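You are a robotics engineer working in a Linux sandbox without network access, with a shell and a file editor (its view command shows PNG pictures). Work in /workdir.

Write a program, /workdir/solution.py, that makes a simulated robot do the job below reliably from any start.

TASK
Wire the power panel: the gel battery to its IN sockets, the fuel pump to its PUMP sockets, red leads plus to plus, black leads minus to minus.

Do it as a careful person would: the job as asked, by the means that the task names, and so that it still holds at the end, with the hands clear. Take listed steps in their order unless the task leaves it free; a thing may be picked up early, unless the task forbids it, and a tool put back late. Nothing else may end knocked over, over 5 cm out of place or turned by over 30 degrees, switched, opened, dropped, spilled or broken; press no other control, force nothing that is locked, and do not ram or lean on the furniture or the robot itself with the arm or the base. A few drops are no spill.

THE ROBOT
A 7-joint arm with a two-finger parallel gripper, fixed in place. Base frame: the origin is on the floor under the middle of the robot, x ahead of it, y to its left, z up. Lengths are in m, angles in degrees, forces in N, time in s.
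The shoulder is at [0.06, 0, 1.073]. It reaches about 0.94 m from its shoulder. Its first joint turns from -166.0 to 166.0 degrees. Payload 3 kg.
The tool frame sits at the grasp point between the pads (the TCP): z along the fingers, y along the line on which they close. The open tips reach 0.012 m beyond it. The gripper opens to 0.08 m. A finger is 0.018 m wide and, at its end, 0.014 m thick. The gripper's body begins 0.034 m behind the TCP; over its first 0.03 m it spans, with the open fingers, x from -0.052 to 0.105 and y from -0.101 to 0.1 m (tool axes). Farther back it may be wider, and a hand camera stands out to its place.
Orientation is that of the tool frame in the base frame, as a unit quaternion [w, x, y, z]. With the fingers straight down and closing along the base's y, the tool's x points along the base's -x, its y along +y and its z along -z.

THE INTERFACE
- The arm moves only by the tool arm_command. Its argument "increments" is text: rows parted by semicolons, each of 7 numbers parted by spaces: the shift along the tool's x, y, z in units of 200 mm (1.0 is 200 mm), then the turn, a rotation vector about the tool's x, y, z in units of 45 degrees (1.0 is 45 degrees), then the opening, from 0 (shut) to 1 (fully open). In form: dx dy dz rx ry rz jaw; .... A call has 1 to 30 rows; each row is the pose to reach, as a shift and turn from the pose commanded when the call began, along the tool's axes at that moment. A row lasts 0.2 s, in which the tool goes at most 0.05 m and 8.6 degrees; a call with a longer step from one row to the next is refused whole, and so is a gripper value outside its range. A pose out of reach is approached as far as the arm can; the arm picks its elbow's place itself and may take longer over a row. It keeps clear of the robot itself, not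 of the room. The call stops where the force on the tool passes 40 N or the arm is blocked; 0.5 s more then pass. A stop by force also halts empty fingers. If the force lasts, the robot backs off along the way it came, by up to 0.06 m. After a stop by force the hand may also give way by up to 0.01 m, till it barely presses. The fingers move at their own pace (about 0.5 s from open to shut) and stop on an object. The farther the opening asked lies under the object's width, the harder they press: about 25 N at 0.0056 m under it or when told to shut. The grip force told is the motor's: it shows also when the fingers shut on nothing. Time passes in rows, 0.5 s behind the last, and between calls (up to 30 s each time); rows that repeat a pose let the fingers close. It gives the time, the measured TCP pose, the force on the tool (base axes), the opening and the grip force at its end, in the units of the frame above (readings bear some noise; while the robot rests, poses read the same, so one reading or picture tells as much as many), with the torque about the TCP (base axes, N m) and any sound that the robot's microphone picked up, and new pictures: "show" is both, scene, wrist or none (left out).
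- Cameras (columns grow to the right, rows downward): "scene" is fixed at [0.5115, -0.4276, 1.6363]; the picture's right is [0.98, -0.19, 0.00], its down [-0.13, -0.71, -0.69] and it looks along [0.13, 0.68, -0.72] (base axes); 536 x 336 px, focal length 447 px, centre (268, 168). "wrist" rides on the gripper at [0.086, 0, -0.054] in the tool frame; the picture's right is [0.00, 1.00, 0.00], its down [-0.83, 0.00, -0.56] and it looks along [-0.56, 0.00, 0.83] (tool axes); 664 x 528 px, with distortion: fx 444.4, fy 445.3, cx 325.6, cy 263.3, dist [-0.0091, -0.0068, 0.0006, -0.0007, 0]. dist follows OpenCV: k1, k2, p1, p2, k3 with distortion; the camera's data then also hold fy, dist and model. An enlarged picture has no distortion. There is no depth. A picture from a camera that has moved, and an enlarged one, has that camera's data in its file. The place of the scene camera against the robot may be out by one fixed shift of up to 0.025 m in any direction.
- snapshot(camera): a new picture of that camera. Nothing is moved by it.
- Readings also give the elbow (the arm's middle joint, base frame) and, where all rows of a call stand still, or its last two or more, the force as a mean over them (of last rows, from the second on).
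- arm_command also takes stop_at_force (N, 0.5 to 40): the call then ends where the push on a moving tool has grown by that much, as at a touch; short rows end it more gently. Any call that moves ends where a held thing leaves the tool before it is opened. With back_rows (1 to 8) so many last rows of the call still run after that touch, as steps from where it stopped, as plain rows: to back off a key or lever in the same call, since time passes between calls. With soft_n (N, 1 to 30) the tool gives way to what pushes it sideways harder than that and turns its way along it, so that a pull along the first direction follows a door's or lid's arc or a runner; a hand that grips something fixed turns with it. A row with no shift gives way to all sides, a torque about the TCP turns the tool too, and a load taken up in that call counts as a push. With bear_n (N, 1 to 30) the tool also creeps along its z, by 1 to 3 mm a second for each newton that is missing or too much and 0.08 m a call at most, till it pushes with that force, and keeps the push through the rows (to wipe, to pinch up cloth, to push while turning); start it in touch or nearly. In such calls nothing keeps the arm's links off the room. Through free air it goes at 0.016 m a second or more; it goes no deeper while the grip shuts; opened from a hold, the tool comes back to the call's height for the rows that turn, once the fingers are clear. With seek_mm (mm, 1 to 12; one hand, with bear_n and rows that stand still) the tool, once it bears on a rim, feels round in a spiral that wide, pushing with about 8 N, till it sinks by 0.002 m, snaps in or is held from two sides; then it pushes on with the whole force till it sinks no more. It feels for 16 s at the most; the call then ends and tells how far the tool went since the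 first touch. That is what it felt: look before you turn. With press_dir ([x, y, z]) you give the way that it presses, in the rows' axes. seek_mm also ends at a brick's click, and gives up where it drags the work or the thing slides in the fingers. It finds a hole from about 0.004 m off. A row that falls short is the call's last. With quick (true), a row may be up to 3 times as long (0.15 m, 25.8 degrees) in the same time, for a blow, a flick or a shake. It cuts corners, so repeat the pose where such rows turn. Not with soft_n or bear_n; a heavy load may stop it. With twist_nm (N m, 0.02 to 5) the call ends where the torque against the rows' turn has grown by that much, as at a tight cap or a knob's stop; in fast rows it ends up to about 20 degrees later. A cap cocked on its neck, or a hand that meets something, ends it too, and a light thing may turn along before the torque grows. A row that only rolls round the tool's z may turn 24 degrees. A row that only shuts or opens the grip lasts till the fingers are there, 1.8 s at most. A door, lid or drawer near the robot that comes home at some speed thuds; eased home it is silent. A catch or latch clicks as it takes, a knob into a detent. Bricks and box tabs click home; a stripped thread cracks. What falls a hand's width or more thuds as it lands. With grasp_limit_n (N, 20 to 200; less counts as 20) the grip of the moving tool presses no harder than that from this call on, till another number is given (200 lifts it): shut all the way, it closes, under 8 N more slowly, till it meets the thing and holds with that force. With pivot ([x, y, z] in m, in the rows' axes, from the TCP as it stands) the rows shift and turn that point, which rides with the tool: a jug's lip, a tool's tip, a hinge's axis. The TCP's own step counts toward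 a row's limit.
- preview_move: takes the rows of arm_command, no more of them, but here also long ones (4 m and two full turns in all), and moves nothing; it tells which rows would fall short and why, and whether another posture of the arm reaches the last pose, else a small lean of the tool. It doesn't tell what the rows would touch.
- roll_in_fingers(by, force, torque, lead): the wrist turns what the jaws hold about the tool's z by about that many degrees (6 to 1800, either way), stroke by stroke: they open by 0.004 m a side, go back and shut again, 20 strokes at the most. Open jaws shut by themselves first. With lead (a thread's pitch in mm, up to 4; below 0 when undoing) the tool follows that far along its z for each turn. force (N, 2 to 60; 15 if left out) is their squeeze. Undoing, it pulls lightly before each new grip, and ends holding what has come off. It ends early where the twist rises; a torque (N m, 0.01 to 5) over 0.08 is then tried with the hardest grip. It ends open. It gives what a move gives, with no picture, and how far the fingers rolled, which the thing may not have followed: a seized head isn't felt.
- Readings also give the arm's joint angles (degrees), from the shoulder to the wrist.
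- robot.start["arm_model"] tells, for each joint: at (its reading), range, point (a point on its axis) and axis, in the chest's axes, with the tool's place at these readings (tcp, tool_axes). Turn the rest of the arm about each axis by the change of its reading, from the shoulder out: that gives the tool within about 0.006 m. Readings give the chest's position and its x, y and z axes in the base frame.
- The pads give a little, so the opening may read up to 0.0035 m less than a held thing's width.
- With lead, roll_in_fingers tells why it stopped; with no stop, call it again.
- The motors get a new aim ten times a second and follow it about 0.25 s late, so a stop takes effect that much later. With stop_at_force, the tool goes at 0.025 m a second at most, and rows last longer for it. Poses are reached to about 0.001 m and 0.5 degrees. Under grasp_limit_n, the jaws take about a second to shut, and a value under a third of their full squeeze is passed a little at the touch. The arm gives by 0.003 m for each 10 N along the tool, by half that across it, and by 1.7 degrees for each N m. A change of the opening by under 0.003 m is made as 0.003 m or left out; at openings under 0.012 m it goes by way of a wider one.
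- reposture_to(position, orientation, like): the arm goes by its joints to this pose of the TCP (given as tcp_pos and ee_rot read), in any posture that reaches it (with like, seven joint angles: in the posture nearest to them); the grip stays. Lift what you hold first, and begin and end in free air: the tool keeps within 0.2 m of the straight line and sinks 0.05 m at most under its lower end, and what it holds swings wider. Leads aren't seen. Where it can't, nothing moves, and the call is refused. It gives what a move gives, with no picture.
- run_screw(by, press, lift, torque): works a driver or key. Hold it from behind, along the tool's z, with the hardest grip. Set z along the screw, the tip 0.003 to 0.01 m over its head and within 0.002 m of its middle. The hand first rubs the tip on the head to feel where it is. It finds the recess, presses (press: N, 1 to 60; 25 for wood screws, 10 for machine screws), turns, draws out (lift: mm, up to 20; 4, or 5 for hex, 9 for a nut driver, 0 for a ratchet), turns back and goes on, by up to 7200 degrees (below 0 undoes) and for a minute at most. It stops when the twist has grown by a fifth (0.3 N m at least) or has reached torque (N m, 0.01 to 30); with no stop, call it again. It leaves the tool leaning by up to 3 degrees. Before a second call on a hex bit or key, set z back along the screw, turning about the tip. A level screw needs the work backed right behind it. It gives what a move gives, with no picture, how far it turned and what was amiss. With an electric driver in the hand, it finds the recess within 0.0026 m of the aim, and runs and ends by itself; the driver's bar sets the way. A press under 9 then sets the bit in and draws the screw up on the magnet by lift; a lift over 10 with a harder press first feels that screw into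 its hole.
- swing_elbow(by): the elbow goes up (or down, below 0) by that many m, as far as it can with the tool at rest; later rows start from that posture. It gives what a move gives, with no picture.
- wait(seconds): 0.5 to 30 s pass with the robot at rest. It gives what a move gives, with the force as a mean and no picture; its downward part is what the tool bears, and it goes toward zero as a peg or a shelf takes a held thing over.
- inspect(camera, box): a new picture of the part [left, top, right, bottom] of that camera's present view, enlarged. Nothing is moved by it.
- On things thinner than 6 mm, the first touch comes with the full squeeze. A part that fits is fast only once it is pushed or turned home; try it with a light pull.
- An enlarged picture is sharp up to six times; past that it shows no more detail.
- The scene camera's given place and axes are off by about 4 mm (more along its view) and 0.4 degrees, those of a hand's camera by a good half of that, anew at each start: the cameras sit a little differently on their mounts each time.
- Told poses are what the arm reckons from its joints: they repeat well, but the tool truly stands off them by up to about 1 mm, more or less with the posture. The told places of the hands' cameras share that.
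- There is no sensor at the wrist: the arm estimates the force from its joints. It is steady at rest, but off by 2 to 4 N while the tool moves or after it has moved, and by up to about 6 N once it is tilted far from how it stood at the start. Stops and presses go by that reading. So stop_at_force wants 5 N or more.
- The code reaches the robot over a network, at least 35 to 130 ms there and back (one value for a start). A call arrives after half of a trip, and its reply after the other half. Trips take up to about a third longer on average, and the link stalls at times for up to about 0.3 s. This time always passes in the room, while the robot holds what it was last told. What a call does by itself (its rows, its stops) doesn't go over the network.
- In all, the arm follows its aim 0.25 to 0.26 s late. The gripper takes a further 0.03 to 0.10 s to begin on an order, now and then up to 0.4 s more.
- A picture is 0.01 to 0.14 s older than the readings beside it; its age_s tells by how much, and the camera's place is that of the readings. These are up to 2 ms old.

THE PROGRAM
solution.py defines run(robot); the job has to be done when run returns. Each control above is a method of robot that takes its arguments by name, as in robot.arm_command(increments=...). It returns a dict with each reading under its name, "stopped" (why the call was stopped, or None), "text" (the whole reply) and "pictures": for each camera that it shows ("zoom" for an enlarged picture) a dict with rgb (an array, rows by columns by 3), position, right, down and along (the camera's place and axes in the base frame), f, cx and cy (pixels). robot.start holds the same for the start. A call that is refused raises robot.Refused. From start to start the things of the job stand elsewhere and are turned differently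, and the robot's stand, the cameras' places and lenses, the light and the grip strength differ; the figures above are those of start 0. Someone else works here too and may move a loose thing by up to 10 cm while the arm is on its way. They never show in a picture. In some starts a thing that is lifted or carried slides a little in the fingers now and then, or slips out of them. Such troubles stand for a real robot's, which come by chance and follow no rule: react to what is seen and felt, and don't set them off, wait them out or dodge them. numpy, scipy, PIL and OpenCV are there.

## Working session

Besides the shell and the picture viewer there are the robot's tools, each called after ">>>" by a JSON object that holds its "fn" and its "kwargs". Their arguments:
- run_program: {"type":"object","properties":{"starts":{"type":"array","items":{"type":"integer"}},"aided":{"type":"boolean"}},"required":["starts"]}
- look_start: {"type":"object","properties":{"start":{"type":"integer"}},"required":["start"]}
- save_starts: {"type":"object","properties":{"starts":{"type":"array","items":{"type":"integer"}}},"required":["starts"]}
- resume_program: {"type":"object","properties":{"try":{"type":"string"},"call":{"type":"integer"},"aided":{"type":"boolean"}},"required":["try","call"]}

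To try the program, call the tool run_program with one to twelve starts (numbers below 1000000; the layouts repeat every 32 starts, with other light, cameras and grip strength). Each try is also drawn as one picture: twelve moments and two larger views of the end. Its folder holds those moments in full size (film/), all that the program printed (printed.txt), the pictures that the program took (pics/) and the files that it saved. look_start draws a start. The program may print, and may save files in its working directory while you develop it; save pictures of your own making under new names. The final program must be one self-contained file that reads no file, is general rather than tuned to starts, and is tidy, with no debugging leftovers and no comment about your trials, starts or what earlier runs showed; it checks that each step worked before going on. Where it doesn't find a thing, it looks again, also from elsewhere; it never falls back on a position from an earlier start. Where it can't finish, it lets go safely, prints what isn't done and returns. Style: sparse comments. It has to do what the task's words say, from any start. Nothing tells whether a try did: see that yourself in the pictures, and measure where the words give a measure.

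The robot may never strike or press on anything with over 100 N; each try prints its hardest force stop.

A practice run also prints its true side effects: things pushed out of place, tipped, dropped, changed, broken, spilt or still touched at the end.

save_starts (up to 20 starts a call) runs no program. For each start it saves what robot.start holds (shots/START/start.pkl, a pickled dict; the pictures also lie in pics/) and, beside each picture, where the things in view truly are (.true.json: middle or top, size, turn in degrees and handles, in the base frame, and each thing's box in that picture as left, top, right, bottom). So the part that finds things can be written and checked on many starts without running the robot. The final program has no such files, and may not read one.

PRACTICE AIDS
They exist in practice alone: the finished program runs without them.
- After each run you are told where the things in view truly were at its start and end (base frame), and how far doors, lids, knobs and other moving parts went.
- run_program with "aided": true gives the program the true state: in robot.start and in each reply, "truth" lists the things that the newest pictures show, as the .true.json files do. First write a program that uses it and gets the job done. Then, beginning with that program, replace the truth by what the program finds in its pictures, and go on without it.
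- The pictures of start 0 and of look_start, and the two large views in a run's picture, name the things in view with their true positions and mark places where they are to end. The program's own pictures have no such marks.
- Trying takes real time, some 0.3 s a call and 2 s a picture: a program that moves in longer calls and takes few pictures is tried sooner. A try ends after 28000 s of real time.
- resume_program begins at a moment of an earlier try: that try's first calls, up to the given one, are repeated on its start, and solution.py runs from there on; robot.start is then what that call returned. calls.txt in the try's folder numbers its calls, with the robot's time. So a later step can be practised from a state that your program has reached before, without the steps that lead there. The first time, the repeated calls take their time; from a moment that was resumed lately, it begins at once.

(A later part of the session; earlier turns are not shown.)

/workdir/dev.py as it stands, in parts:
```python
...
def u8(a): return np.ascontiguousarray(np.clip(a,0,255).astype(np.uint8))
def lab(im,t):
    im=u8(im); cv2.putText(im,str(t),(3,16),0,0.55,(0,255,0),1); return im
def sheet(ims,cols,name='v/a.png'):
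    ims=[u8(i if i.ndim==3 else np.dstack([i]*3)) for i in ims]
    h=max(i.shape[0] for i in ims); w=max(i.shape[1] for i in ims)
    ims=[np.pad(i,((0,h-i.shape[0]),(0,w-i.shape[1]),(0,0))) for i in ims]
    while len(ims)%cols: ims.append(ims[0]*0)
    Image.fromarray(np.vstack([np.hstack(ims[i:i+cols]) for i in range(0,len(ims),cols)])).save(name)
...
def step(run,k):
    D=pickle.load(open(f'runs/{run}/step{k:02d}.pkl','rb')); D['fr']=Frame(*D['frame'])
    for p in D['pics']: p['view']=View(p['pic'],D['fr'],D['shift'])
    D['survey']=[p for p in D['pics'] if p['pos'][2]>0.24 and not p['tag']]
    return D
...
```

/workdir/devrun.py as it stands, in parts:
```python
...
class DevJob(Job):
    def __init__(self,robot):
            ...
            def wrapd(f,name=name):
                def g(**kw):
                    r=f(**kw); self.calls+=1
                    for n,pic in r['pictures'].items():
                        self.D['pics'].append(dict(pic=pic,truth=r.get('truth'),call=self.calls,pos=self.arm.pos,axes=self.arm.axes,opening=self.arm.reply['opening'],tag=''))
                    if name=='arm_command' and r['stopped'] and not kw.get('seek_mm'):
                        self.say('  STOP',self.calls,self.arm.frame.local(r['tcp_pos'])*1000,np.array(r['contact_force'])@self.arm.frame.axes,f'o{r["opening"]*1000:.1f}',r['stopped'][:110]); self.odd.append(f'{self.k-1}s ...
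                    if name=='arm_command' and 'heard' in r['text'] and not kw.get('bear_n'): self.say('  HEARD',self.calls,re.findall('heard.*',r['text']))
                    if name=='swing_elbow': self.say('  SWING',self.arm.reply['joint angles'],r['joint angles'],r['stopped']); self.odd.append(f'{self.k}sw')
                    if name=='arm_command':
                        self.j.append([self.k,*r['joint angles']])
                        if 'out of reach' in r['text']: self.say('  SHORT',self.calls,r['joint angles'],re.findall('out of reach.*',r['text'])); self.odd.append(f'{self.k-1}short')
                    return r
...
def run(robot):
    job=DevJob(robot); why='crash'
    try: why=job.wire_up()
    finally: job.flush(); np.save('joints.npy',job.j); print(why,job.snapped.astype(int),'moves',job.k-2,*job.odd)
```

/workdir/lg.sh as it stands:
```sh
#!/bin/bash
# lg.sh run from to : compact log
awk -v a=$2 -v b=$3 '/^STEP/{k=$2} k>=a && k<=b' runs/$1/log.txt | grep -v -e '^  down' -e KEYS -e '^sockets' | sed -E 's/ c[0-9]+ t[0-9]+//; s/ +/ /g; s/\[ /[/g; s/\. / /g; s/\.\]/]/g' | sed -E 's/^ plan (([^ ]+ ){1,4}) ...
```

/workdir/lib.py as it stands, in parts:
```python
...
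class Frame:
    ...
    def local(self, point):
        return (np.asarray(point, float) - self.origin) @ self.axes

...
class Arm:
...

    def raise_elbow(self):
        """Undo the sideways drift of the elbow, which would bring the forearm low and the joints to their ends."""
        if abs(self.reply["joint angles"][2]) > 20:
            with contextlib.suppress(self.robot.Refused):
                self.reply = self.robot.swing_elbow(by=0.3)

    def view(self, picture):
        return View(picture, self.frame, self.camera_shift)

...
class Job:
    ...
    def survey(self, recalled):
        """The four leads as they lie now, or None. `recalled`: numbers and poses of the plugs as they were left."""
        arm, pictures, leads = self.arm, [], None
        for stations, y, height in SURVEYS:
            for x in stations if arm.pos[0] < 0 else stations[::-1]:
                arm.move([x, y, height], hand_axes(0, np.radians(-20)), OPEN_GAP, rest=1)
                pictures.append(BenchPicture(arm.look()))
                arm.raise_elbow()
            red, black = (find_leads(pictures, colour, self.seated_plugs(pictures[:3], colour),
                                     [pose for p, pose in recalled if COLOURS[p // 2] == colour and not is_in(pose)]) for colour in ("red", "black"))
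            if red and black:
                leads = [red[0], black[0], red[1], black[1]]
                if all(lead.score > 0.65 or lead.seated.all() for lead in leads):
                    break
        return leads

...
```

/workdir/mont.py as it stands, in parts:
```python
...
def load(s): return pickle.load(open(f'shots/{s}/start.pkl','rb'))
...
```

>>> {"fn": "run_program", "kwargs": {"starts": [1027,1025,1029,1059,1057,1049,1047,1091]}}

```text
start 1027: the program ran to its end; ended at 422 s after 262 calls; force stops 0; side effects: none; picture: runs/020_start1027/film.png
truly, at the start (base frame, m): red lead middle [0.221, 0.359, 0.819]; red plug middle [0.216, 0.458, 0.826], turned -36.0 degrees; red plug middle [0.316, 0.385, 0.826], turned -36.0 degrees; black lead middle [0.477, 0.183, 0.823]; black plug middle [0.494, 0.28, 0.826], turned -49.0 degrees; black plug middle [0.575, 0.186, 0.826], turned -48.0 degrees; red lead middle [0.512, 0.149, 0.824]; red plug middle [0.517, 0.248, 0.826], turned -41.0 degrees; red plug middle [0.61, 0.165, 0.826], turned -42.0 degrees; black lead middle [0.651, -0.005, 0.822]; black plug middle [0.607, 0.083, 0.826], turned -12.0 degrees; black plug middle [0.728, 0.056, 0.826], turned -12.0 degrees
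truly, at the end (base frame, m): red lead middle [0.391, 0.37, 0.86]; red plug middle [0.49, 0.38, 0.868], turned -45.0 degrees; black lead middle [0.423, 0.339, 0.844]; black plug middle [0.514, 0.356, 0.868], turned -45.0 degrees; red lead middle [0.606, 0.168, 0.86]; red plug middle [0.624, 0.246, 0.868], turned -45.0 degrees; red plug middle [0.72, 0.15, 0.868], turned -46.0 degrees; black lead middle [0.643, 0.12, 0.86]; black plug middle [0.648, 0.221, 0.868], turned -44.0 degrees; black plug middle [0.744, 0.126, 0.868], turned -45.0 degrees; shop rag middle [0.869, 0.28, 0.823], its own corners [[0.726, 0.276, 0.823], [0.869, 0.139, 0.823], [1.006, 0.282, 0.824], [0.864, 0.419, 0.823]], 100% lying open
truly, parts that move: bench scale tare button slides from 0 (shut) to 2 (open) mm: -0 at the start, -0 to -0 on the way, -0 at the end
None [1 1 1 1 1 1 1 1] moves 11 0sw 0sw 0sw 0k 1sw 1k 2sw 2k 3sw 3sw 3sw 4sw 5sw 5sw 6sw 6sw 6sw 7sw 8sw 8sw 8sw 9sw 9sw 9sw 10sw 11sw

start 1025: the program ran to its end; ended at 645 s after 393 calls; force stops 0; side effects: none; picture: runs/020_start1025/film.png
truly, at the start (base frame, m): red lead middle [0.252, 0.368, 0.822]; red plug middle [0.299, 0.455, 0.826], turned -67.0 degrees; red plug middle [0.347, 0.34, 0.826], turned -67.0 degrees; black lead middle [0.518, 0.148, 0.822]; black plug middle [0.526, 0.246, 0.826], turned -43.0 degrees; black plug middle [0.616, 0.161, 0.826], turned -43.0 degrees; red lead middle [0.534, 0.077, 0.822]; red plug middle [0.536, 0.176, 0.826], turned -40.0 degrees; red plug middle [0.631, 0.097, 0.826], turned -40.0 degrees; black lead middle [0.79, -0.042, 0.822]; black plug middle [0.758, 0.052, 0.826], turned -20.0 degrees; black plug middle [0.874, 0.009,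 0.826], turned -20.0 degrees
truly, at the end (base frame, m): red lead middle [0.427, 0.334, 0.861]; red plug middle [0.437, 0.433, 0.868], turned -45.0 degrees; red plug middle [0.525, 0.344, 0.868], turned -45.0 degrees; black lead middle [0.451, 0.311, 0.859]; black plug middle [0.461, 0.409, 0.868], turned -45.0 degrees; black plug middle [0.549, 0.32, 0.868], turned -45.0 degrees; red lead middle [0.649, 0.114, 0.854]; red plug middle [0.66, 0.21, 0.868], turned -45.0 degrees; red plug middle [0.755, 0.114, 0.868], turned -45.0 degrees; black lead middle [0.709, 0.098, 0.869]; black plug middle [0.684, 0.186, 0.868], turned -45.0 degrees; black plug middle [0.779, 0.09, 0.868], turned -45.0 degrees; shop rag middle [0.905, 0.244, 0.823], its own corners [[0.761, 0.24, 0.823], [0.904, 0.104, 0.823], [1.041, 0.247, 0.824], [0.899, 0.383, 0.823]], 100% lying open
truly, parts that move: bench scale tare button slides from 0 (shut) to 2 (open) mm: -0 at the start, -0 to -0 on the way, -0 at the end; degreaser spray trigger turns from 0 (shut) to 20 (open) degrees: -0 at the start, -0 to -0 on the way, -0 at the end
None [1 1 1 1 1 1 1 1] moves 18 0sw 0sw plan14 1sw 2sw 3sw 4sw 5sw 8r 8r 8r 8r 8r 8nosnap 9sw 10sw 10sw 10sw 11sw 11sw 11sw 12sw 12sw 12sw 13sw 13sw 13sw 14sw 14sw 14sw 18sw

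start 1029: the program ran to its end; ended at 466 s after 291 calls; force stops 0; side effects: none; picture: runs/020_start1029/film.png
truly, at the start (base frame, m): red lead middle [0.282, 0.456, 0.822]; red plug middle [0.299, 0.553, 0.826], turned -49.0 degrees; red plug middle [0.38, 0.459, 0.826], turned -49.0 degrees; black lead middle [0.395, 0.298, 0.822]; black plug middle [0.398, 0.397, 0.826], turned -41.0 degrees; black plug middle [0.492, 0.316, 0.826], turned -41.0 degrees; red lead middle [0.436, 0.272, 0.824]; red plug middle [0.457, 0.368, 0.826], turned -52.0 degrees; red plug middle [0.534, 0.271, 0.826], turned -52.0 degrees; black lead middle [0.543, 0.104, 0.819]; black plug middle [0.574, 0.198, 0.826], turned -57.0 degrees; black plug middle [0.642, 0.094, 0.826], turned -57.0 degrees
truly, at the end (base frame, m): red lead middle [0.392, 0.441, 0.858]; red plug middle [0.402, 0.539, 0.868], turned -45.0 degrees; red plug middle [0.49, 0.45, 0.868], turned -45.0 degrees; black lead middle [0.417, 0.415, 0.861]; black plug middle [0.426, 0.515, 0.868], turned -45.0 degrees; black plug middle [0.514, 0.426, 0.868], turned -45.0 degrees; red lead middle [0.619, 0.215, 0.859]; red plug middle [0.624, 0.316, 0.868], turned -45.0 degrees; red plug middle [0.72, 0.221, 0.868], turned -45.0 degrees; black lead middle [0.643, 0.191, 0.861]; black plug middle [0.648, 0.292, 0.868], turned -45.0 degrees; black plug middle [0.744, 0.197, 0.868], turned -45.0 degrees; shop rag middle [0.869, 0.35, 0.823], its own corners [[0.726, 0.346, 0.823], [0.869, 0.21, 0.823], [1.006, 0.353, 0.824], [0.864, 0.489, 0.823]], 100% lying open
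truly, parts that move: bench scale tare button slides from 0 (shut) to 2 (open) mm: -0 at the start, -0 to -0 on the way, -0 at the end
None [1 1 1 1 1 1 1 1] moves 13 plan13 1sw 1sw 2sw 6sw 7sw 8sw 9sw 9sw 9sw 10sw 11sw 11sw 11sw 12sw 12sw 12sw 13sw 13sw 13sw

start 1059: the program ran to its end; ended at 417 s after 261 calls; force stops 0; side effects: none; picture: runs/020_start1059/film.png
truly, at the start (base frame, m): red lead middle [0.221, 0.359, 0.819]; red plug middle [0.216, 0.458, 0.826], turned -36.0 degrees; red plug middle [0.316, 0.385, 0.826], turned -36.0 degrees; black lead middle [0.477, 0.183, 0.823]; black plug middle [0.494, 0.279, 0.826], turned -49.0 degrees; black plug middle [0.575, 0.186, 0.826], turned -48.0 degrees; red lead middle [0.512, 0.149, 0.824]; red plug middle [0.518, 0.248, 0.826], turned -41.0 degrees; red plug middle [0.61, 0.165, 0.826], turned -42.0 degrees; black lead middle [0.651, -0.006, 0.822]; black plug middle [0.607, 0.083, 0.826], turned -12.0 degrees; black plug middle [0.728, 0.056, 0.826], turned -12.0 degrees
truly, at the end (base frame, m): red lead middle [0.392, 0.37, 0.86]; red plug middle [0.402, 0.468, 0.868], turned -45.0 degrees; red plug middle [0.49, 0.38, 0.868], turned -45.0 degrees; black plug middle [0.426, 0.444, 0.868], turned -45.0 degrees; red lead middle [0.606, 0.167, 0.86]; red plug middle [0.624, 0.245, 0.868], turned -45.0 degrees; red plug middle [0.72, 0.15, 0.868], turned -46.0 degrees; black lead middle [0.643, 0.12, 0.86]; black plug middle [0.648, 0.221, 0.868], turned -45.0 degrees; black plug middle [0.744, 0.126, 0.868], turned -45.0 degrees; shop rag middle [0.869, 0.28, 0.823], its own corners [[0.726, 0.275, 0.823], [0.869, 0.139, 0.823], [1.006, 0.282, 0.824],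 [0.864, 0.418, 0.823]], 100% lying open
truly, parts that move: bench scale tare button slides from 0 (shut) to 2 (open) mm: -0 at the start, -0 to -0 on the way, -0 at the end
None [1 1 1 1 1 1 1 1] moves 11 0k 1sw 1k 2sw 2sw 2k 3sw 3sw 3sw 4sw 4sw 4sw 5sw 5sw 5sw 6sw 6sw 6sw 7sw 7sw 7sw 9sw 10sw 10sw 11sw

start 1057: the program ran to its end; ended at 687 s after 408 calls; force stops 0; side effects: none; picture: runs/020_start1057/film.png
truly, at the start (base frame, m): red lead middle [0.252, 0.368, 0.822]; red plug middle [0.299, 0.455, 0.826], turned -67.0 degrees; red plug middle [0.347, 0.34, 0.826], turned -67.0 degrees; black lead middle [0.518, 0.148, 0.822]; black plug middle [0.526, 0.246, 0.826], turned -43.0 degrees; black plug middle [0.616, 0.161, 0.826], turned -43.0 degrees; red lead middle [0.534, 0.078, 0.822]; red plug middle [0.536, 0.177, 0.826], turned -40.0 degrees; red plug middle [0.631, 0.097, 0.826], turned -40.0 degrees; black lead middle [0.79, -0.041, 0.822]; black plug middle [0.758, 0.052, 0.826], turned -20.0 degrees; black plug middle [0.874, 0.01, 0.826], turned -20.0 degrees
truly, at the end (base frame, m): red lead middle [0.441, 0.373, 0.863]; red plug middle [0.437, 0.433, 0.868], turned -45.0 degrees; red plug middle [0.525, 0.345, 0.868], turned -45.0 degrees; black lead middle [0.457, 0.305, 0.854]; black plug middle [0.461, 0.409, 0.868], turned -45.0 degrees; black plug middle [0.549, 0.321, 0.868], turned -45.0 degrees; red lead middle [0.656, 0.107, 0.858]; red plug middle [0.66, 0.21, 0.868], turned -45.0 degrees; red plug middle [0.755, 0.115, 0.868], turned -45.0 degrees; black lead middle [0.678, 0.085, 0.862]; black plug middle [0.684, 0.186, 0.868], turned -45.0 degrees; black plug middle [0.779, 0.091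, 0.868], turned -45.0 degrees; shop rag middle [0.905, 0.245, 0.823], its own corners [[0.761, 0.24, 0.823], [0.904, 0.104, 0.823], [1.041, 0.247, 0.824], [0.899, 0.383, 0.823]], 100% lying open
truly, parts that move: bench scale tare button slides from 0 (shut) to 2 (open) mm: -0 at the start, -0 to -0 on the way, -0 at the end; degreaser spray trigger turns from 0 (shut) to 20 (open) degrees: -0 at the start, -0 to -0 on the way, -0 at the end
None [1 1 1 1 1 1 1 1] moves 19 0sw plan15 1sw 2sw 3sw 4sw 5sw 5sw 5sw 6sw 8sw 8sw 8sw 9sw 13sw 14sw 16sw 17sw 17sw 17r 17r 17r 17r 17r 17nosnap 18sw 19sw 19sw 19sw

start 1049: the program ran to its end; ended at 390 s after 238 calls; force stops 0; side effects: none; picture: runs/020_start1049/film.png
truly, at the start (base frame, m): red lead middle [0.369, 0.379, 0.821]; red plug middle [0.414, 0.467, 0.826], turned -66.0 degrees; red plug middle [0.465, 0.354, 0.826], turned -66.0 degrees; black lead middle [0.547, 0.273, 0.822]; black plug middle [0.563, 0.371, 0.826], turned -48.0 degrees; black plug middle [0.645, 0.278, 0.826], turned -48.0 degrees; red lead middle [0.67, 0.105, 0.824]; red plug middle [0.667, 0.202, 0.826], turned -35.0 degrees; red plug middle [0.768, 0.131, 0.826], turned -39.0 degrees; black lead middle [0.746, 0.002, 0.822]; black plug middle [0.789, 0.087, 0.826], turned -69.0 degrees; black plug middle [0.848, -0.033, 0.826], turned -75.0 degrees
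truly, at the end (base frame, m): red lead middle [0.533, 0.37, 0.861]; red plug middle [0.543, 0.468, 0.868], turned -45.0 degrees; red plug middle [0.631, 0.38, 0.868], turned -45.0 degrees; black lead middle [0.557, 0.346, 0.859]; black plug middle [0.567, 0.444, 0.868], turned -45.0 degrees; black plug middle [0.655, 0.356, 0.868], turned -45.0 degrees; red lead middle [0.76, 0.144, 0.861]; red plug middle [0.766, 0.245, 0.868], turned -45.0 degrees; red plug middle [0.861, 0.15, 0.868], turned -45.0 degrees; black lead middle [0.785, 0.12, 0.858]; black plug middle [0.79, 0.221, 0.868], turned -45.0 degrees; black plug middle [0.885, 0.126, 0.868], turned -45.0 degrees; shop rag middle [1.011, 0.28, 0.823], its own corners [[0.867, 0.275, 0.823], [1.01, 0.139, 0.823], [1.147, 0.282, 0.824], [1.005, 0.418, 0.823]], 100% lying open
truly, parts that move: bench scale tare button slides from 0 (shut) to 2 (open) mm: -0 at the start, -0 to -0 on the way, -0 at the end
None [1 1 1 1 1 1 1 1] moves 11 -1short plan11 0short 1short 2short 3short 4short 5short 6short 7short 8short 9short 10short

start 1047: the program ran to its end; ended at 403 s after 247 calls; force stops 0; side effects: none; picture: runs/020_start1047/film.png
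truly, at the start (base frame, m): red lead middle [0.346, 0.461, 0.824]; red plug middle [0.326, 0.558, 0.826], turned -28.0 degrees; red plug middle [0.436, 0.5, 0.826], turned -27.0 degrees; black lead middle [0.423, 0.362, 0.823]; black plug middle [0.472, 0.449, 0.826], turned -67.0 degrees; black plug middle [0.518, 0.333, 0.826], turned -68.0 degrees; red lead middle [0.569, 0.22, 0.822]; red plug middle [0.603, 0.315, 0.826], turned -52.0 degrees; red plug middle [0.659, 0.22, 0.826], turned -49.0 degrees; black lead middle [0.628, 0.159, 0.824]; black plug middle [0.631, 0.255, 0.826], turned -43.0 degrees; black plug middle [0.728, 0.178, 0.826], turned -41.0 degrees
truly, at the end (base frame, m): red lead middle [0.464, 0.441, 0.854]; red plug middle [0.472, 0.539, 0.868], turned -45.0 degrees; red plug middle [0.561, 0.45, 0.868], turned -45.0 degrees; black lead middle [0.489, 0.413, 0.854]; black plug middle [0.496, 0.515, 0.868], turned -45.0 degrees; black plug middle [0.585, 0.426, 0.868], turned -45.0 degrees; red lead middle [0.689, 0.215, 0.861]; red plug middle [0.695, 0.316, 0.868], turned -45.0 degrees; red plug middle [0.791, 0.221, 0.868], turned -45.0 degrees; black lead middle [0.714, 0.191, 0.859]; black plug middle [0.719, 0.292, 0.868], turned -45.0 degrees; black plug middle [0.815, 0.196, 0.868], turned -45.0 degrees; shop rag middle [0.94, 0.35, 0.823], its own corners [[0.797, 0.346, 0.823], [0.939, 0.21, 0.823], [1.077, 0.353, 0.824], [0.934, 0.489, 0.823]], 100% lying open; bench scale tare button middle [0.858, 0.477, 0.839], slid to -0.0 (shut 0.0, open 0.002)
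truly, parts that move: bench scale tare button slides from 0 (shut) to 2 (open) mm: -0 at the start, -0 to -0 on the way, -0 at the end
None [1 1 1 1 1 1 1 1] moves 11 plan11 1sw 2sw 2sw 3sw 7sw 7sw 9sw 10sw

start 1091: the program ran to its end; ended at 408 s after 255 calls; force stops 0; side effects: none; picture: runs/020_start1091/film.png
truly, at the start (base frame, m): red lead middle [0.221, 0.359, 0.819]; red plug middle [0.216, 0.458, 0.826], turned -36.0 degrees; red plug middle [0.316, 0.385, 0.826], turned -36.0 degrees; black lead middle [0.477, 0.183, 0.823]; black plug middle [0.494, 0.279, 0.826], turned -49.0 degrees; black plug middle [0.575, 0.186, 0.826], turned -48.0 degrees; red lead middle [0.512, 0.149, 0.824]; red plug middle [0.518, 0.248, 0.826], turned -41.0 degrees; red plug middle [0.61, 0.165, 0.826], turned -42.0 degrees; black lead middle [0.651, -0.006, 0.822]; black plug middle [0.607, 0.083, 0.826], turned -12.0 degrees; black plug middle [0.728, 0.056, 0.826], turned -12.0 degrees
truly, at the end (base frame, m): red lead middle [0.392, 0.37, 0.86]; red plug middle [0.402, 0.468, 0.868], turned -45.0 degrees; red plug middle [0.49, 0.38, 0.868], turned -45.0 degrees; black lead middle [0.421, 0.339, 0.844]; black plug middle [0.426, 0.444, 0.868], turned -45.0 degrees; black plug middle [0.514, 0.356, 0.868], turned -45.0 degrees; red lead middle [0.606, 0.168, 0.86]; red plug middle [0.624, 0.245, 0.868], turned -45.0 degrees; red plug middle [0.72, 0.15, 0.868], turned -46.0 degrees; black lead middle [0.643, 0.12, 0.86]; black plug middle [0.648, 0.221, 0.868], turned -45.0 degrees; black plug middle [0.744, 0.126, 0.868], turned -45.0 degrees; shop rag middle [0.869, 0.28, 0.823], its own corners [[0.726, 0.275, 0.823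], [0.869, 0.139, 0.823], [1.006, 0.282, 0.824], [0.864, 0.418, 0.823]], 100% lying open
truly, parts that move: bench scale tare button slides from 0 (shut) to 2 (open) mm: -0 at the start, -0 to -0 on the way, -0 at the end
None [1 1 1 1 1 1 1 1] moves 11 0sw 0k 1sw 1sw 1k 2sw 2k 3sw 3sw 3sw 4sw 4sw 6sw 7sw 8sw 8sw 8sw 10sw 10sw
```

```bash
cd /workdir; grep SWING runs/020_start1027/log.txt | head -12 | cut -c1-150; grep SHORT runs/020_start1049/log.txt | head -4 | cut -c1-300; ./lg.sh 020_start1025 9 9; ./lg.sh 020_start1057 18 18
```

```text
  SWING [104.4, -1.1, -48.5, 115.4, 2.8, 84.9, 10.3] [104.3, -1.0, -48.5, 115.3, 2.9, 84.9, 10.2] None
  SWING [88.3, 2.0, -57.8, 113.5, -3.2, 84.9, -14.1] [88.3, 1.9, -57.8, 113.5, -3.2, 84.9, -14.0] None
  SWING [57.2, 29.0, -58.0, 91.1, 10.1, 87.4, -47.2] [39.3, 21.0, -34.0, 91.3, -1.2, 86.7, -39.2] None
  SWING [42.9, 22.0, -38.6, 91.3, 0.7, 86.7, -40.5] [27.1, 19.0, -19.3, 91.2, -5.7, 86.9, -35.9] None
  SWING [43.0, 21.6, -38.6, 91.8, 0.6, 86.5, -40.4] [22.7, 18.2, -14.2, 91.6, -7.3, 86.9, -35.0] None
  SWING [84.2, -0.5, -28.9, 114.9, 3.6, 85.4, 9.4] [84.2, -0.4, -28.9, 114.9, 3.6, 85.4, 9.4] None
  SWING [69.4, 1.2, -38.5, 113.6, -4.0, 84.9, -13.4] [69.4, 1.2, -38.5, 113.6, -4.0, 84.9, -13.3] None
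  SWING [49.6, 24.4, -47.3, 91.2, 4.5, 87.1, -43.3] [43.8, 22.1, -39.6, 91.3, 1.1, 86.8, -41.0] None
  SWING [44.6, 22.5, -40.6, 91.2, 1.4, 86.8, -41.1] [30.4, 19.4, -23.2, 91.0, -4.6, 87.1, -36.8] None
  SWING [48.4, 24.0, -45.7, 91.3, 3.7, 86.8, -42.7] [38.7, 20.9, -33.4, 91.2, -1.2, 86.7, -39.3] None
  SWING [53.8, 0.9, -22.7, 113.6, -4.5, 84.9, -12.9] [53.8, 0.9, -22.7, 113.6, -4.4, 84.9, -12.9] None
  SWING [113.7, -0.7, -58.1, 114.9, 3.1, 85.3, 9.9] [113.7, -0.6, -58.1, 114.8, 3.3, 85.3, 9.7] None
  SHORT 17 [14.9, 59.7, -13.4, 22.6, -0.5, 114.2, -38.7] ['out of reach, approached as far as the arm can: row 6 (row 6: the arm is stretched; short by 0.04 m and 0.0 degrees)']
  SHORT 30 [10.5, 60.2, -10.1, 25.0, -0.3, 105.7, -40.2] ['out of reach, approached as far as the arm can: row 6 (row 6: the arm is stretched; short by 0.024 m and 6.0 degrees)']
  SHORT 47 [13.5, 58.6, -16.3, 27.6, 4.0, 106.4, -40.5] ['out of reach, approached as far as the arm can: row 6 (row 6: the arm is stretched; short by 0.019 m and 5.0 degrees)']
  SHORT 68 [12.7, 58.8, -11.1, 26.8, 0.2, 106.3, -38.9] ['out of reach, approached as far as the arm can: row 6 (row 6: the arm is stretched; short by 0.024 m and 5.0 degrees)']
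STEP 9 c204 -332,-88,-22 -217,-134,-22 (0.99) | -26,-78,-20 42,-62,6 (0.96) | in-5 240,-64,6 (1.00) | in-6 in-5 (0.32) T000001 2/3
 plan b1L@-12 b1R@-4 b1L! r0L@-30 
 hover [-42.4 -120.8 100 ] F [-2 -1 -2] o22.1 0 [0 0] 0.57 [0.2 -1.3 -2.8] 
 shut [-30.9 -92.4 16.2] F [-1 -0 -1] o11.0 
 laid [-119.4 -76.1 17.4] F [-2 -1 -1] o11.0 
 SWING [-1.8, -2.4, 51.3, 116.2, 3.3, 85.4, 3.1] [-1.8, -2.4, 51.3, 116.4, 3.3, 85.2, 3.2] None
 SWING [-11.4, 4.0, 38.6, 110.6, -8.4, 85.6, -15.4] [-11.3, 4.0, 38.6, 110.6, -8.4, 85.6, -15.4] None
 SWING [-14.6, 26.5, 28.3, 81.8, -22.7, 92.3, -29.5] [0.3, 24.2, 8.9, 82.3, -15.3, 90.3, -34.0] None
STEP 18 c384 in-5 in-4 (0.90) | -197,-62,-2 in-4 (0.90) | in-4 in-5 (0.95) | in-4 in-4 (0.86) T100001 1/0 3/2
 plan b1L! cost 
 hover [-164.8 -124.5 98.1] F [1 -0 -0] o30.7 12 [20.2 -17.7] 0.62 [-1.3 -1.3 -0.6] 
 shut [-198.8 -77.3 16.1] F [1 0 -0] o11.0 
 held [-185.8 -48.6 57.7] F [0 -1 0] o11.0 [-0.6 35.5 -9.2] -0.2 
 ready [-185.7 -41.6 56.3] F [0 -1 -1] o11.0 
 press [-185.6 -20.1 57.4] F [-0 -2 -2] o11.0 heard: snap it sank and bears again, or 
 SWING [75.9, -1.8, -25.5, 116.4, 1.2, 84.8, 5.4] [75.9, -1.7, -25.5, 116.4, 1.3, 84.8, 5.3] None
 SWING [61.0, 4.4, -35.5, 110.3, -4.3, 85.6, -18.7] [61.0, 4.4, -35.5, 110.3, -4.4, 85.5, -18.7] None
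 SWING [40.6, 30.1, -43.6, 82.8, 6.0, 88.8, -47.5] [34.8, 27.7, -35.5, 82.9, 1.9, 88.5, -44.8] None
```

View /workdir/runs/020_start1027/film.png

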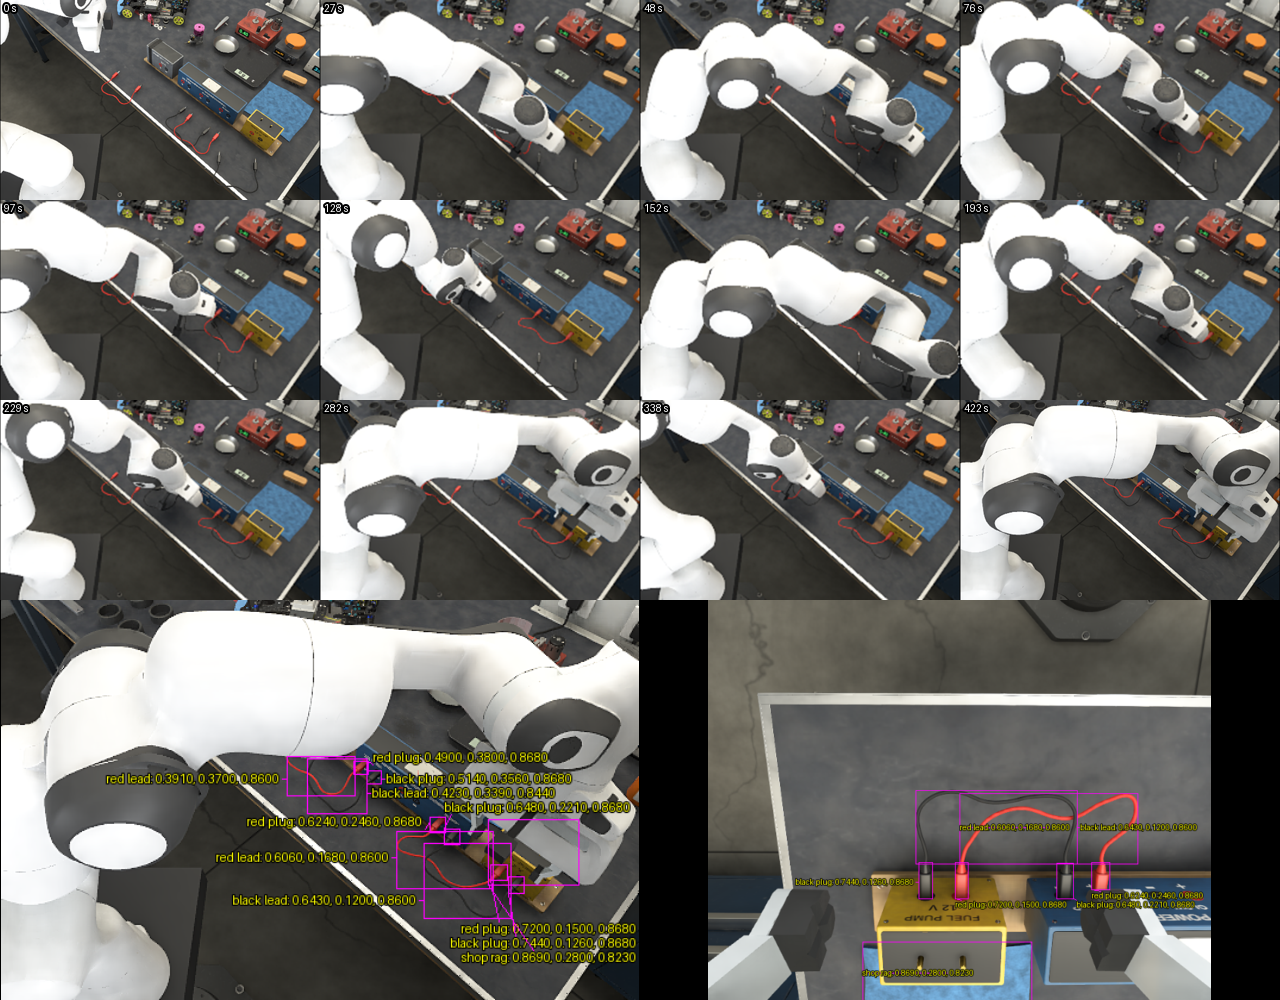

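```bash
cd /workdir && python3 -c "
import numpy as np,glob
np.set_printoptions(precision=0,suppress=True,linewidth=200)
for f in sorted(glob.glob('runs/020_*/joints.npy')):
    j=np.load(f); print(f[5:18],j[:,1:].min(0),j[:,1:].max(0))
j=np.load('runs/020_start1027/joints.npy')
for r in j[:40]: print(r)
"
```

```text
020_start1025 [ -91.  -16.  -51.   51.  -87.  -12. -118.] [ 64.  66. 141. 168.  66.  98. 107.]
020_start1027 [ -92.  -32.  -67.   89.  -63.   -8. -112.] [114.  38. 159. 164.  98.  96.  94.]
020_start1029 [ -10.   -7.  -47.   85.  -27.   -6. -108.] [ 87.  34.  36. 162.  68.  91.  49.]
020_start1047 [ -8.   5. -29.  59. -47.   0. -73.] [ 69.  45.  31. 145.  44. 101.  64.]
020_start1049 [  1.   0. -21.  23. -41.  -5. -80.] [ 60.  61.  26. 152.  41. 114.  67.]
020_start1057 [ -91.  -15.  -51.   60.  -71.  -12. -118.] [ 76.  61. 140. 168.  72.  97. 102.]
020_start1059 [  -6.  -55. -138.   89.  -85.  -12. -115.] [151.  33.  29. 165.  95.  96.  91.]
020_start1091 [ -90.  -21.  -54.   90.  -70.  -12. -115.] [ 93.  37. 158. 164.  78.  90.  90.]
[  0.  65. -11. -18. 137.  -4.  54.   5.]
[  0.  48.   3. -35. 122.   2.  56. -33.]
[  0.  32.  28. -24. 114.  48.  31. -73.]
[  0.  46.  19. -23. 130.  48.  19. -64.]
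[  0.  66.  12. -22. 142.  37.   7. -35.]
[  0.  92.  14. -34. 142.  25.   6. -10.]
[  0. 104.  -1. -48. 115.   3.  85.  10.]
[  0.  88.   2. -58. 114.  -3.  85. -14.]
[  0.  57.  29. -58.  91.  10.  87. -47.]
[  1.  37.   8. -22. 139.  43.  21. -71.]
[  1.  32.  20. -14. 132.  58.  18. -83.]
[  1.  31.  23. -12. 130.  61.  16. -85.]
[  1.  31.  23. -12. 130.  61.  16. -85.]
[  1.  36.  13. -19. 134.  45.  21. -71.]
[  1.  30.  28. -20. 117.  49.  27. -74.]
[  1.  30.  28. -20. 117.  49.  27. -74.]
[  1.  30.  29. -20. 115.  49.  27. -73.]
[  1.  32.  32. -21. 111.  44.  30. -67.]
[  1.  32.  32. -21. 110.  44.  30. -67.]
[  1.  34.  23. -25. 116.  38.  33. -64.]
[  1.  43.  22. -39.  91.   1.  87. -40.]
[  1.  40.   1.  -9. 114.  -5.  85. -13.]
[  1.  51.  -0.   5. 115.   4.  86.  10.]
[  2.  37.   4. -16. 141.  41.  30. -95.]
[   2.   36.   15.  -11.  137.   54.   25. -104.]
[   2.   35.   19.   -9.  135.   58.   24. -107.]
[   2.   35.   19.   -9.  135.   58.   24. -107.]
[  2.  37.   8. -13. 138.  44.  29. -94.]
[  2.  41.  19. -16. 131.  50.  15. -65.]
[  2.  41.  19. -16. 131.  50.  15. -65.]
[  2.  41.  20. -15. 130.  51.  15. -66.]
[  2.  43.  22. -18. 126.  44.  19. -58.]
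[  2.  43.  22. -18. 126.  45.  19. -58.]
[  2.  46.  12. -23. 132.  34.  22. -51.]
[  2.  43.  22. -39.  92.   1.  86. -40.]
[  2.  35.   1.  -4. 114.  -5.  85. -13.]
[  2.  46.  -0.  10. 115.   4.  85.  10.]
[  3.  38.   1. -10. 147.  41.  23. -82.]
[  3.  38.  13.  -5. 141.  57.  17. -94.]
[  3.  37.  17.  -3. 139.  62.  16. -97.]
```

```bash
cd /workdir && ./lg.sh 020_start1025 8 9 | head -30; ./lg.sh 020_start1057 17 18 | grep -v SWING | head -40
```

```text
STEP 8 c173 -333,-88,-22 -218,-134,-22 (0.99) | -26,-78,-20 41,-62,8 (0.95) | in-5 202,-62,0 (1.00) | in-6 in-5 (0.86) T000001 3/2
 plan r2R! b1L@-12 b1R@-4 r0L@-30 
 hover [201.8 -146.3 101 ] F [-3 0 -1] o21.9 0 [0 -36] 0.77 [0.3 0.4 -0.7] 
 shut [201.6 -76.4 17.1] F [-0 -1 0] o11.0 
 held [229.4 -49.9 58.8] F [-2 -1 -1] o11.0 [0.3 35.5 -11.9] -1.5 
 ready [229.5 -41.5 58.1] F [-2 0 -2] o11.0 
 press [230 -23.3 58.6] F [-2 -5 -2] o11.0 it sank and bears again, or 
 rock [230.2 -22.7 57.8] F [-8 -26 5] o11.0 
 rock [230.2 -22 57.5] F [-10 -26 4] o11.2 
 rock [230.5 -20.6 58.9] F [-8 -27 3] o11.2 
 rock [230.3 -19.6 58.6] F [-9 -29 2] o11.2 
 rock [230.3 -18.7 58.9] F [-7 -27 3] o11.0 
 laid [240.7 -76.9 17.4] F [-0 -0 1] o11.0 
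 SWING [31.6, 27.1, -31.3, 82.2, -0.2, 88.9, -43.5] [11.4, 24.2, -5.2, 82.1, -10.3, 89.7, -37.0] None
STEP 9 c204 -332,-88,-22 -217,-134,-22 (0.99) | -26,-78,-20 42,-62,6 (0.96) | in-5 240,-64,6 (1.00) | in-6 in-5 (0.32) T000001 2/3
 plan b1L@-12 b1R@-4 b1L! r0L@-30 
 hover [-42.4 -120.8 100 ] F [-2 -1 -2] o22.1 0 [0 0] 0.57 [0.2 -1.3 -2.8] 
 shut [-30.9 -92.4 16.2] F [-1 -0 -1] o11.0 
 laid [-119.4 -76.1 17.4] F [-2 -1 -1] o11.0 
 SWING [-1.8, -2.4, 51.3, 116.2, 3.3, 85.4, 3.1] [-1.8, -2.4, 51.3, 116.4, 3.3, 85.2, 3.2] None
 SWING [-11.4, 4.0, 38.6, 110.6, -8.4, 85.6, -15.4] [-11.3, 4.0, 38.6, 110.6, -8.4, 85.6, -15.4] None
 SWING [-14.6, 26.5, 28.3, 81.8, -22.7, 92.3, -29.5] [0.3, 24.2, 8.9, 82.3, -15.3, 90.3, -34.0] None
STEP 17 c353 in-5 in-5 (1.00) | -122,-66,-19 in-4 (0.91) | in-5 in-5 (0.96) | in-4 in-5 (0.87) T100001 0/1 3/2
 plan b1L! cost 
 hover [-149.5 -143.8 100.9] F [-1 0 -0] o22.0 0 [-11.9 -34 ] 0.64 [-1.4 0.4 -4.8] 
 shut [-129 -79.3 16.9] F [1 -2 4] o11.0 
 held [-185.7 -49.5 57.6] F [0 -0 -1] o11.0 [-0.4 35.4 -13.9] -4.8 
 ready [-185.3 -42.3 57.5] F [1 -0 -0] o11.0 
 press [-185.6 -22.6 58.3] F [-0 -9 3] o11.0 it sank and bears again, or 
 rock [-185.8 -22.3 57.3] F [2 -28 5] o11.0 
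 rock [-185.8 -22.5 57 ] F [0 -29 8] o11.0 
 rock [-185.8 -21.2 58.9] F [2 -27 5] o11.0 
 rock [-185.8 -20.6 59.3] F [1 -28 6] o11.0 
 rock [-185.8 -19.8 59.2] F [1 -28 4] o11.0 
 laid [-199.4 -76.3 17.9] F [-0 -0 0] o11.0 
STEP 18 c384 in-5 in-4 (0.90) | -197,-62,-2 in-4 (0.90) | in-4 in-5 (0.95) | in-4 in-4 (0.86) T100001 1/0 3/2
 plan b1L! cost 
 hover [-164.8 -124.5 98.1] F [1 -0 -0] o30.7 12 [20.2 -17.7] 0.62 [-1.3 -1.3 -0.6] 
 shut [-198.8 -77.3 16.1] F [1 0 -0] o11.0 
 held [-185.8 -48.6 57.7] F [0 -1 0] o11.0 [-0.6 35.5 -9.2] -0.2 
 ready [-185.7 -41.6 56.3] F [0 -1 -1] o11.0 
 press [-185.6 -20.1 57.4] F [-0 -2 -2] o11.0 heard: snap it sank and bears again, or 
```

```bash
cd /workdir && cat > t15.py <<'E'
from dev import *
ims=[]
for run,k in (('020_start1025',9),('020_start1057',18),('020_start1057',19)):
    D=step(run,k)
    Z=[p for p in D['pics'] if p['pic']['f']>1000]
    for p in Z: ims.append(lab(cv2.resize(u8(p['pic']['rgb'])[::-1,::-1],None,fx=0.5,fy=0.5,interpolation=cv2.INTER_AREA),f"{run[-4:]} {k} {p['tag']}"))
    while len(ims)%4: ims.append(ims[0]*0)
sheet(ims,4)
E
python3 t15.py; grep -h -e ' held ' -e ' press ' runs/020_*/log.txt | sed -E 's/ +/ /g' | python3 -c "
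import sys,re
L=sys.stdin.read().splitlines()
import numpy as np
R=[]
for a,b in zip(L,L[1:]):
    if 'held' in a and 'press' in b:
        m=re.findall(r'\[([^\]]*)\]',a); tip=list(map(float,m[2].split())); pitch=float(a.split(']')[-1].split()[0]); R.append((tip[2],pitch,'snap' in b))
R=np.array(R); print(len(R),R[:,2].sum()); print(np.sort(R[:,1]))
"
```

```text
66 64.0
[-6.5 -4.8 -3.5 -3.2 -3.2 -3.2 -3.  -3.  -2.8 -2.2 -2.2 -2.  -2.  -2.
 -1.8 -1.8 -1.5 -1.5 -1.5 -1.5 -1.2 -1.2 -1.2 -1.  -1.  -1.  -1.  -1.
 -1.  -1.  -0.8 -0.8 -0.8 -0.8 -0.8 -0.8 -0.5 -0.5 -0.5 -0.5 -0.5 -0.5
 -0.5 -0.5 -0.5 -0.5 -0.2 -0.2 -0.2 -0.2 -0.2 -0.2  0.   0.   0.   0.2
  0.2  0.2  0.5  0.8  1.   1.   1.2  1.5  2.8  8.2]
```

View /workdir/v/a.png

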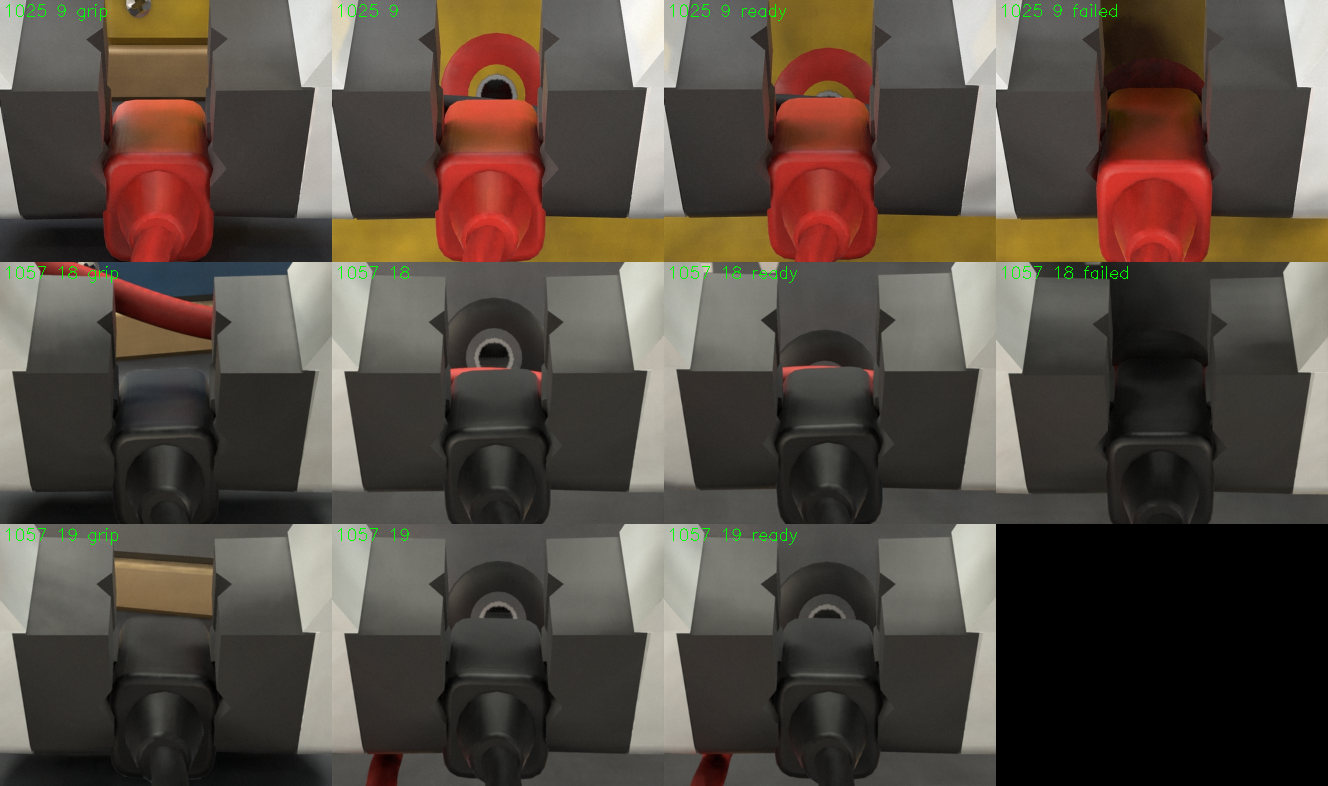

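```bash
cd /workdir && python3 - <<'E'
import re
s=open('src/m_arm.py').read()
a=s.index('    def raise_elbow'); b=s.index('    def view(')
s=s[:a]+'''    def straighten(self):
        """Undo the drift of the first and third joints against each other, which would bring them to their ends."""
        joints, pos = self.reply["joint angles"], self.reply["tcp_pos"]
        if abs(joints[2]) > 35:
            like = [float(np.degrees(np.arctan2(pos[1], pos[0]))), abs(joints[1]), 0, joints[3], 0, *joints[5:]]
            with contextlib.suppress(self.robot.Refused):
                self.reply = self.robot.reposture_to(position=pos, orientation=self.reply["ee_rot"], like=like)

'''+s[b:]
open('src/m_arm.py','w').write(s)
s=open('src/n_job.py').read().replace('arm.raise_elbow()','arm.straighten()'); open('src/n_job.py','w').write(s)
s=open('devrun.py').read().replace('swing_elbow','reposture_to').replace("r['joint angles'],r['stopped']); self.odd.append(f'{self.k}sw')","r['joint angles'],r['stopped'],r['time']-self.arm.reply['time'],np.round(1000*(np.array(r['tcp_pos'])-self.arm.reply['tcp_pos'])))")
s=s.replace("self.odd.append(f'{self.k-1}short')","self.odd+=[f'{self.k-1}short']*bool(self.arm.pos[2]<0.15 and self.arm.frame.local(r['tcp_pos'])[2]<0.15)")
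s=s.replace("'moves',job.k-2,","'moves',job.k-2,'j3',int(np.abs(np.array(job.j)[:,3]).max()),")
open('devrun.py','w').write(s)
E
./mk.sh && cat lib.py devrun.py > solution.py; python3 -c "import solution"
```

```text
(no output)
```

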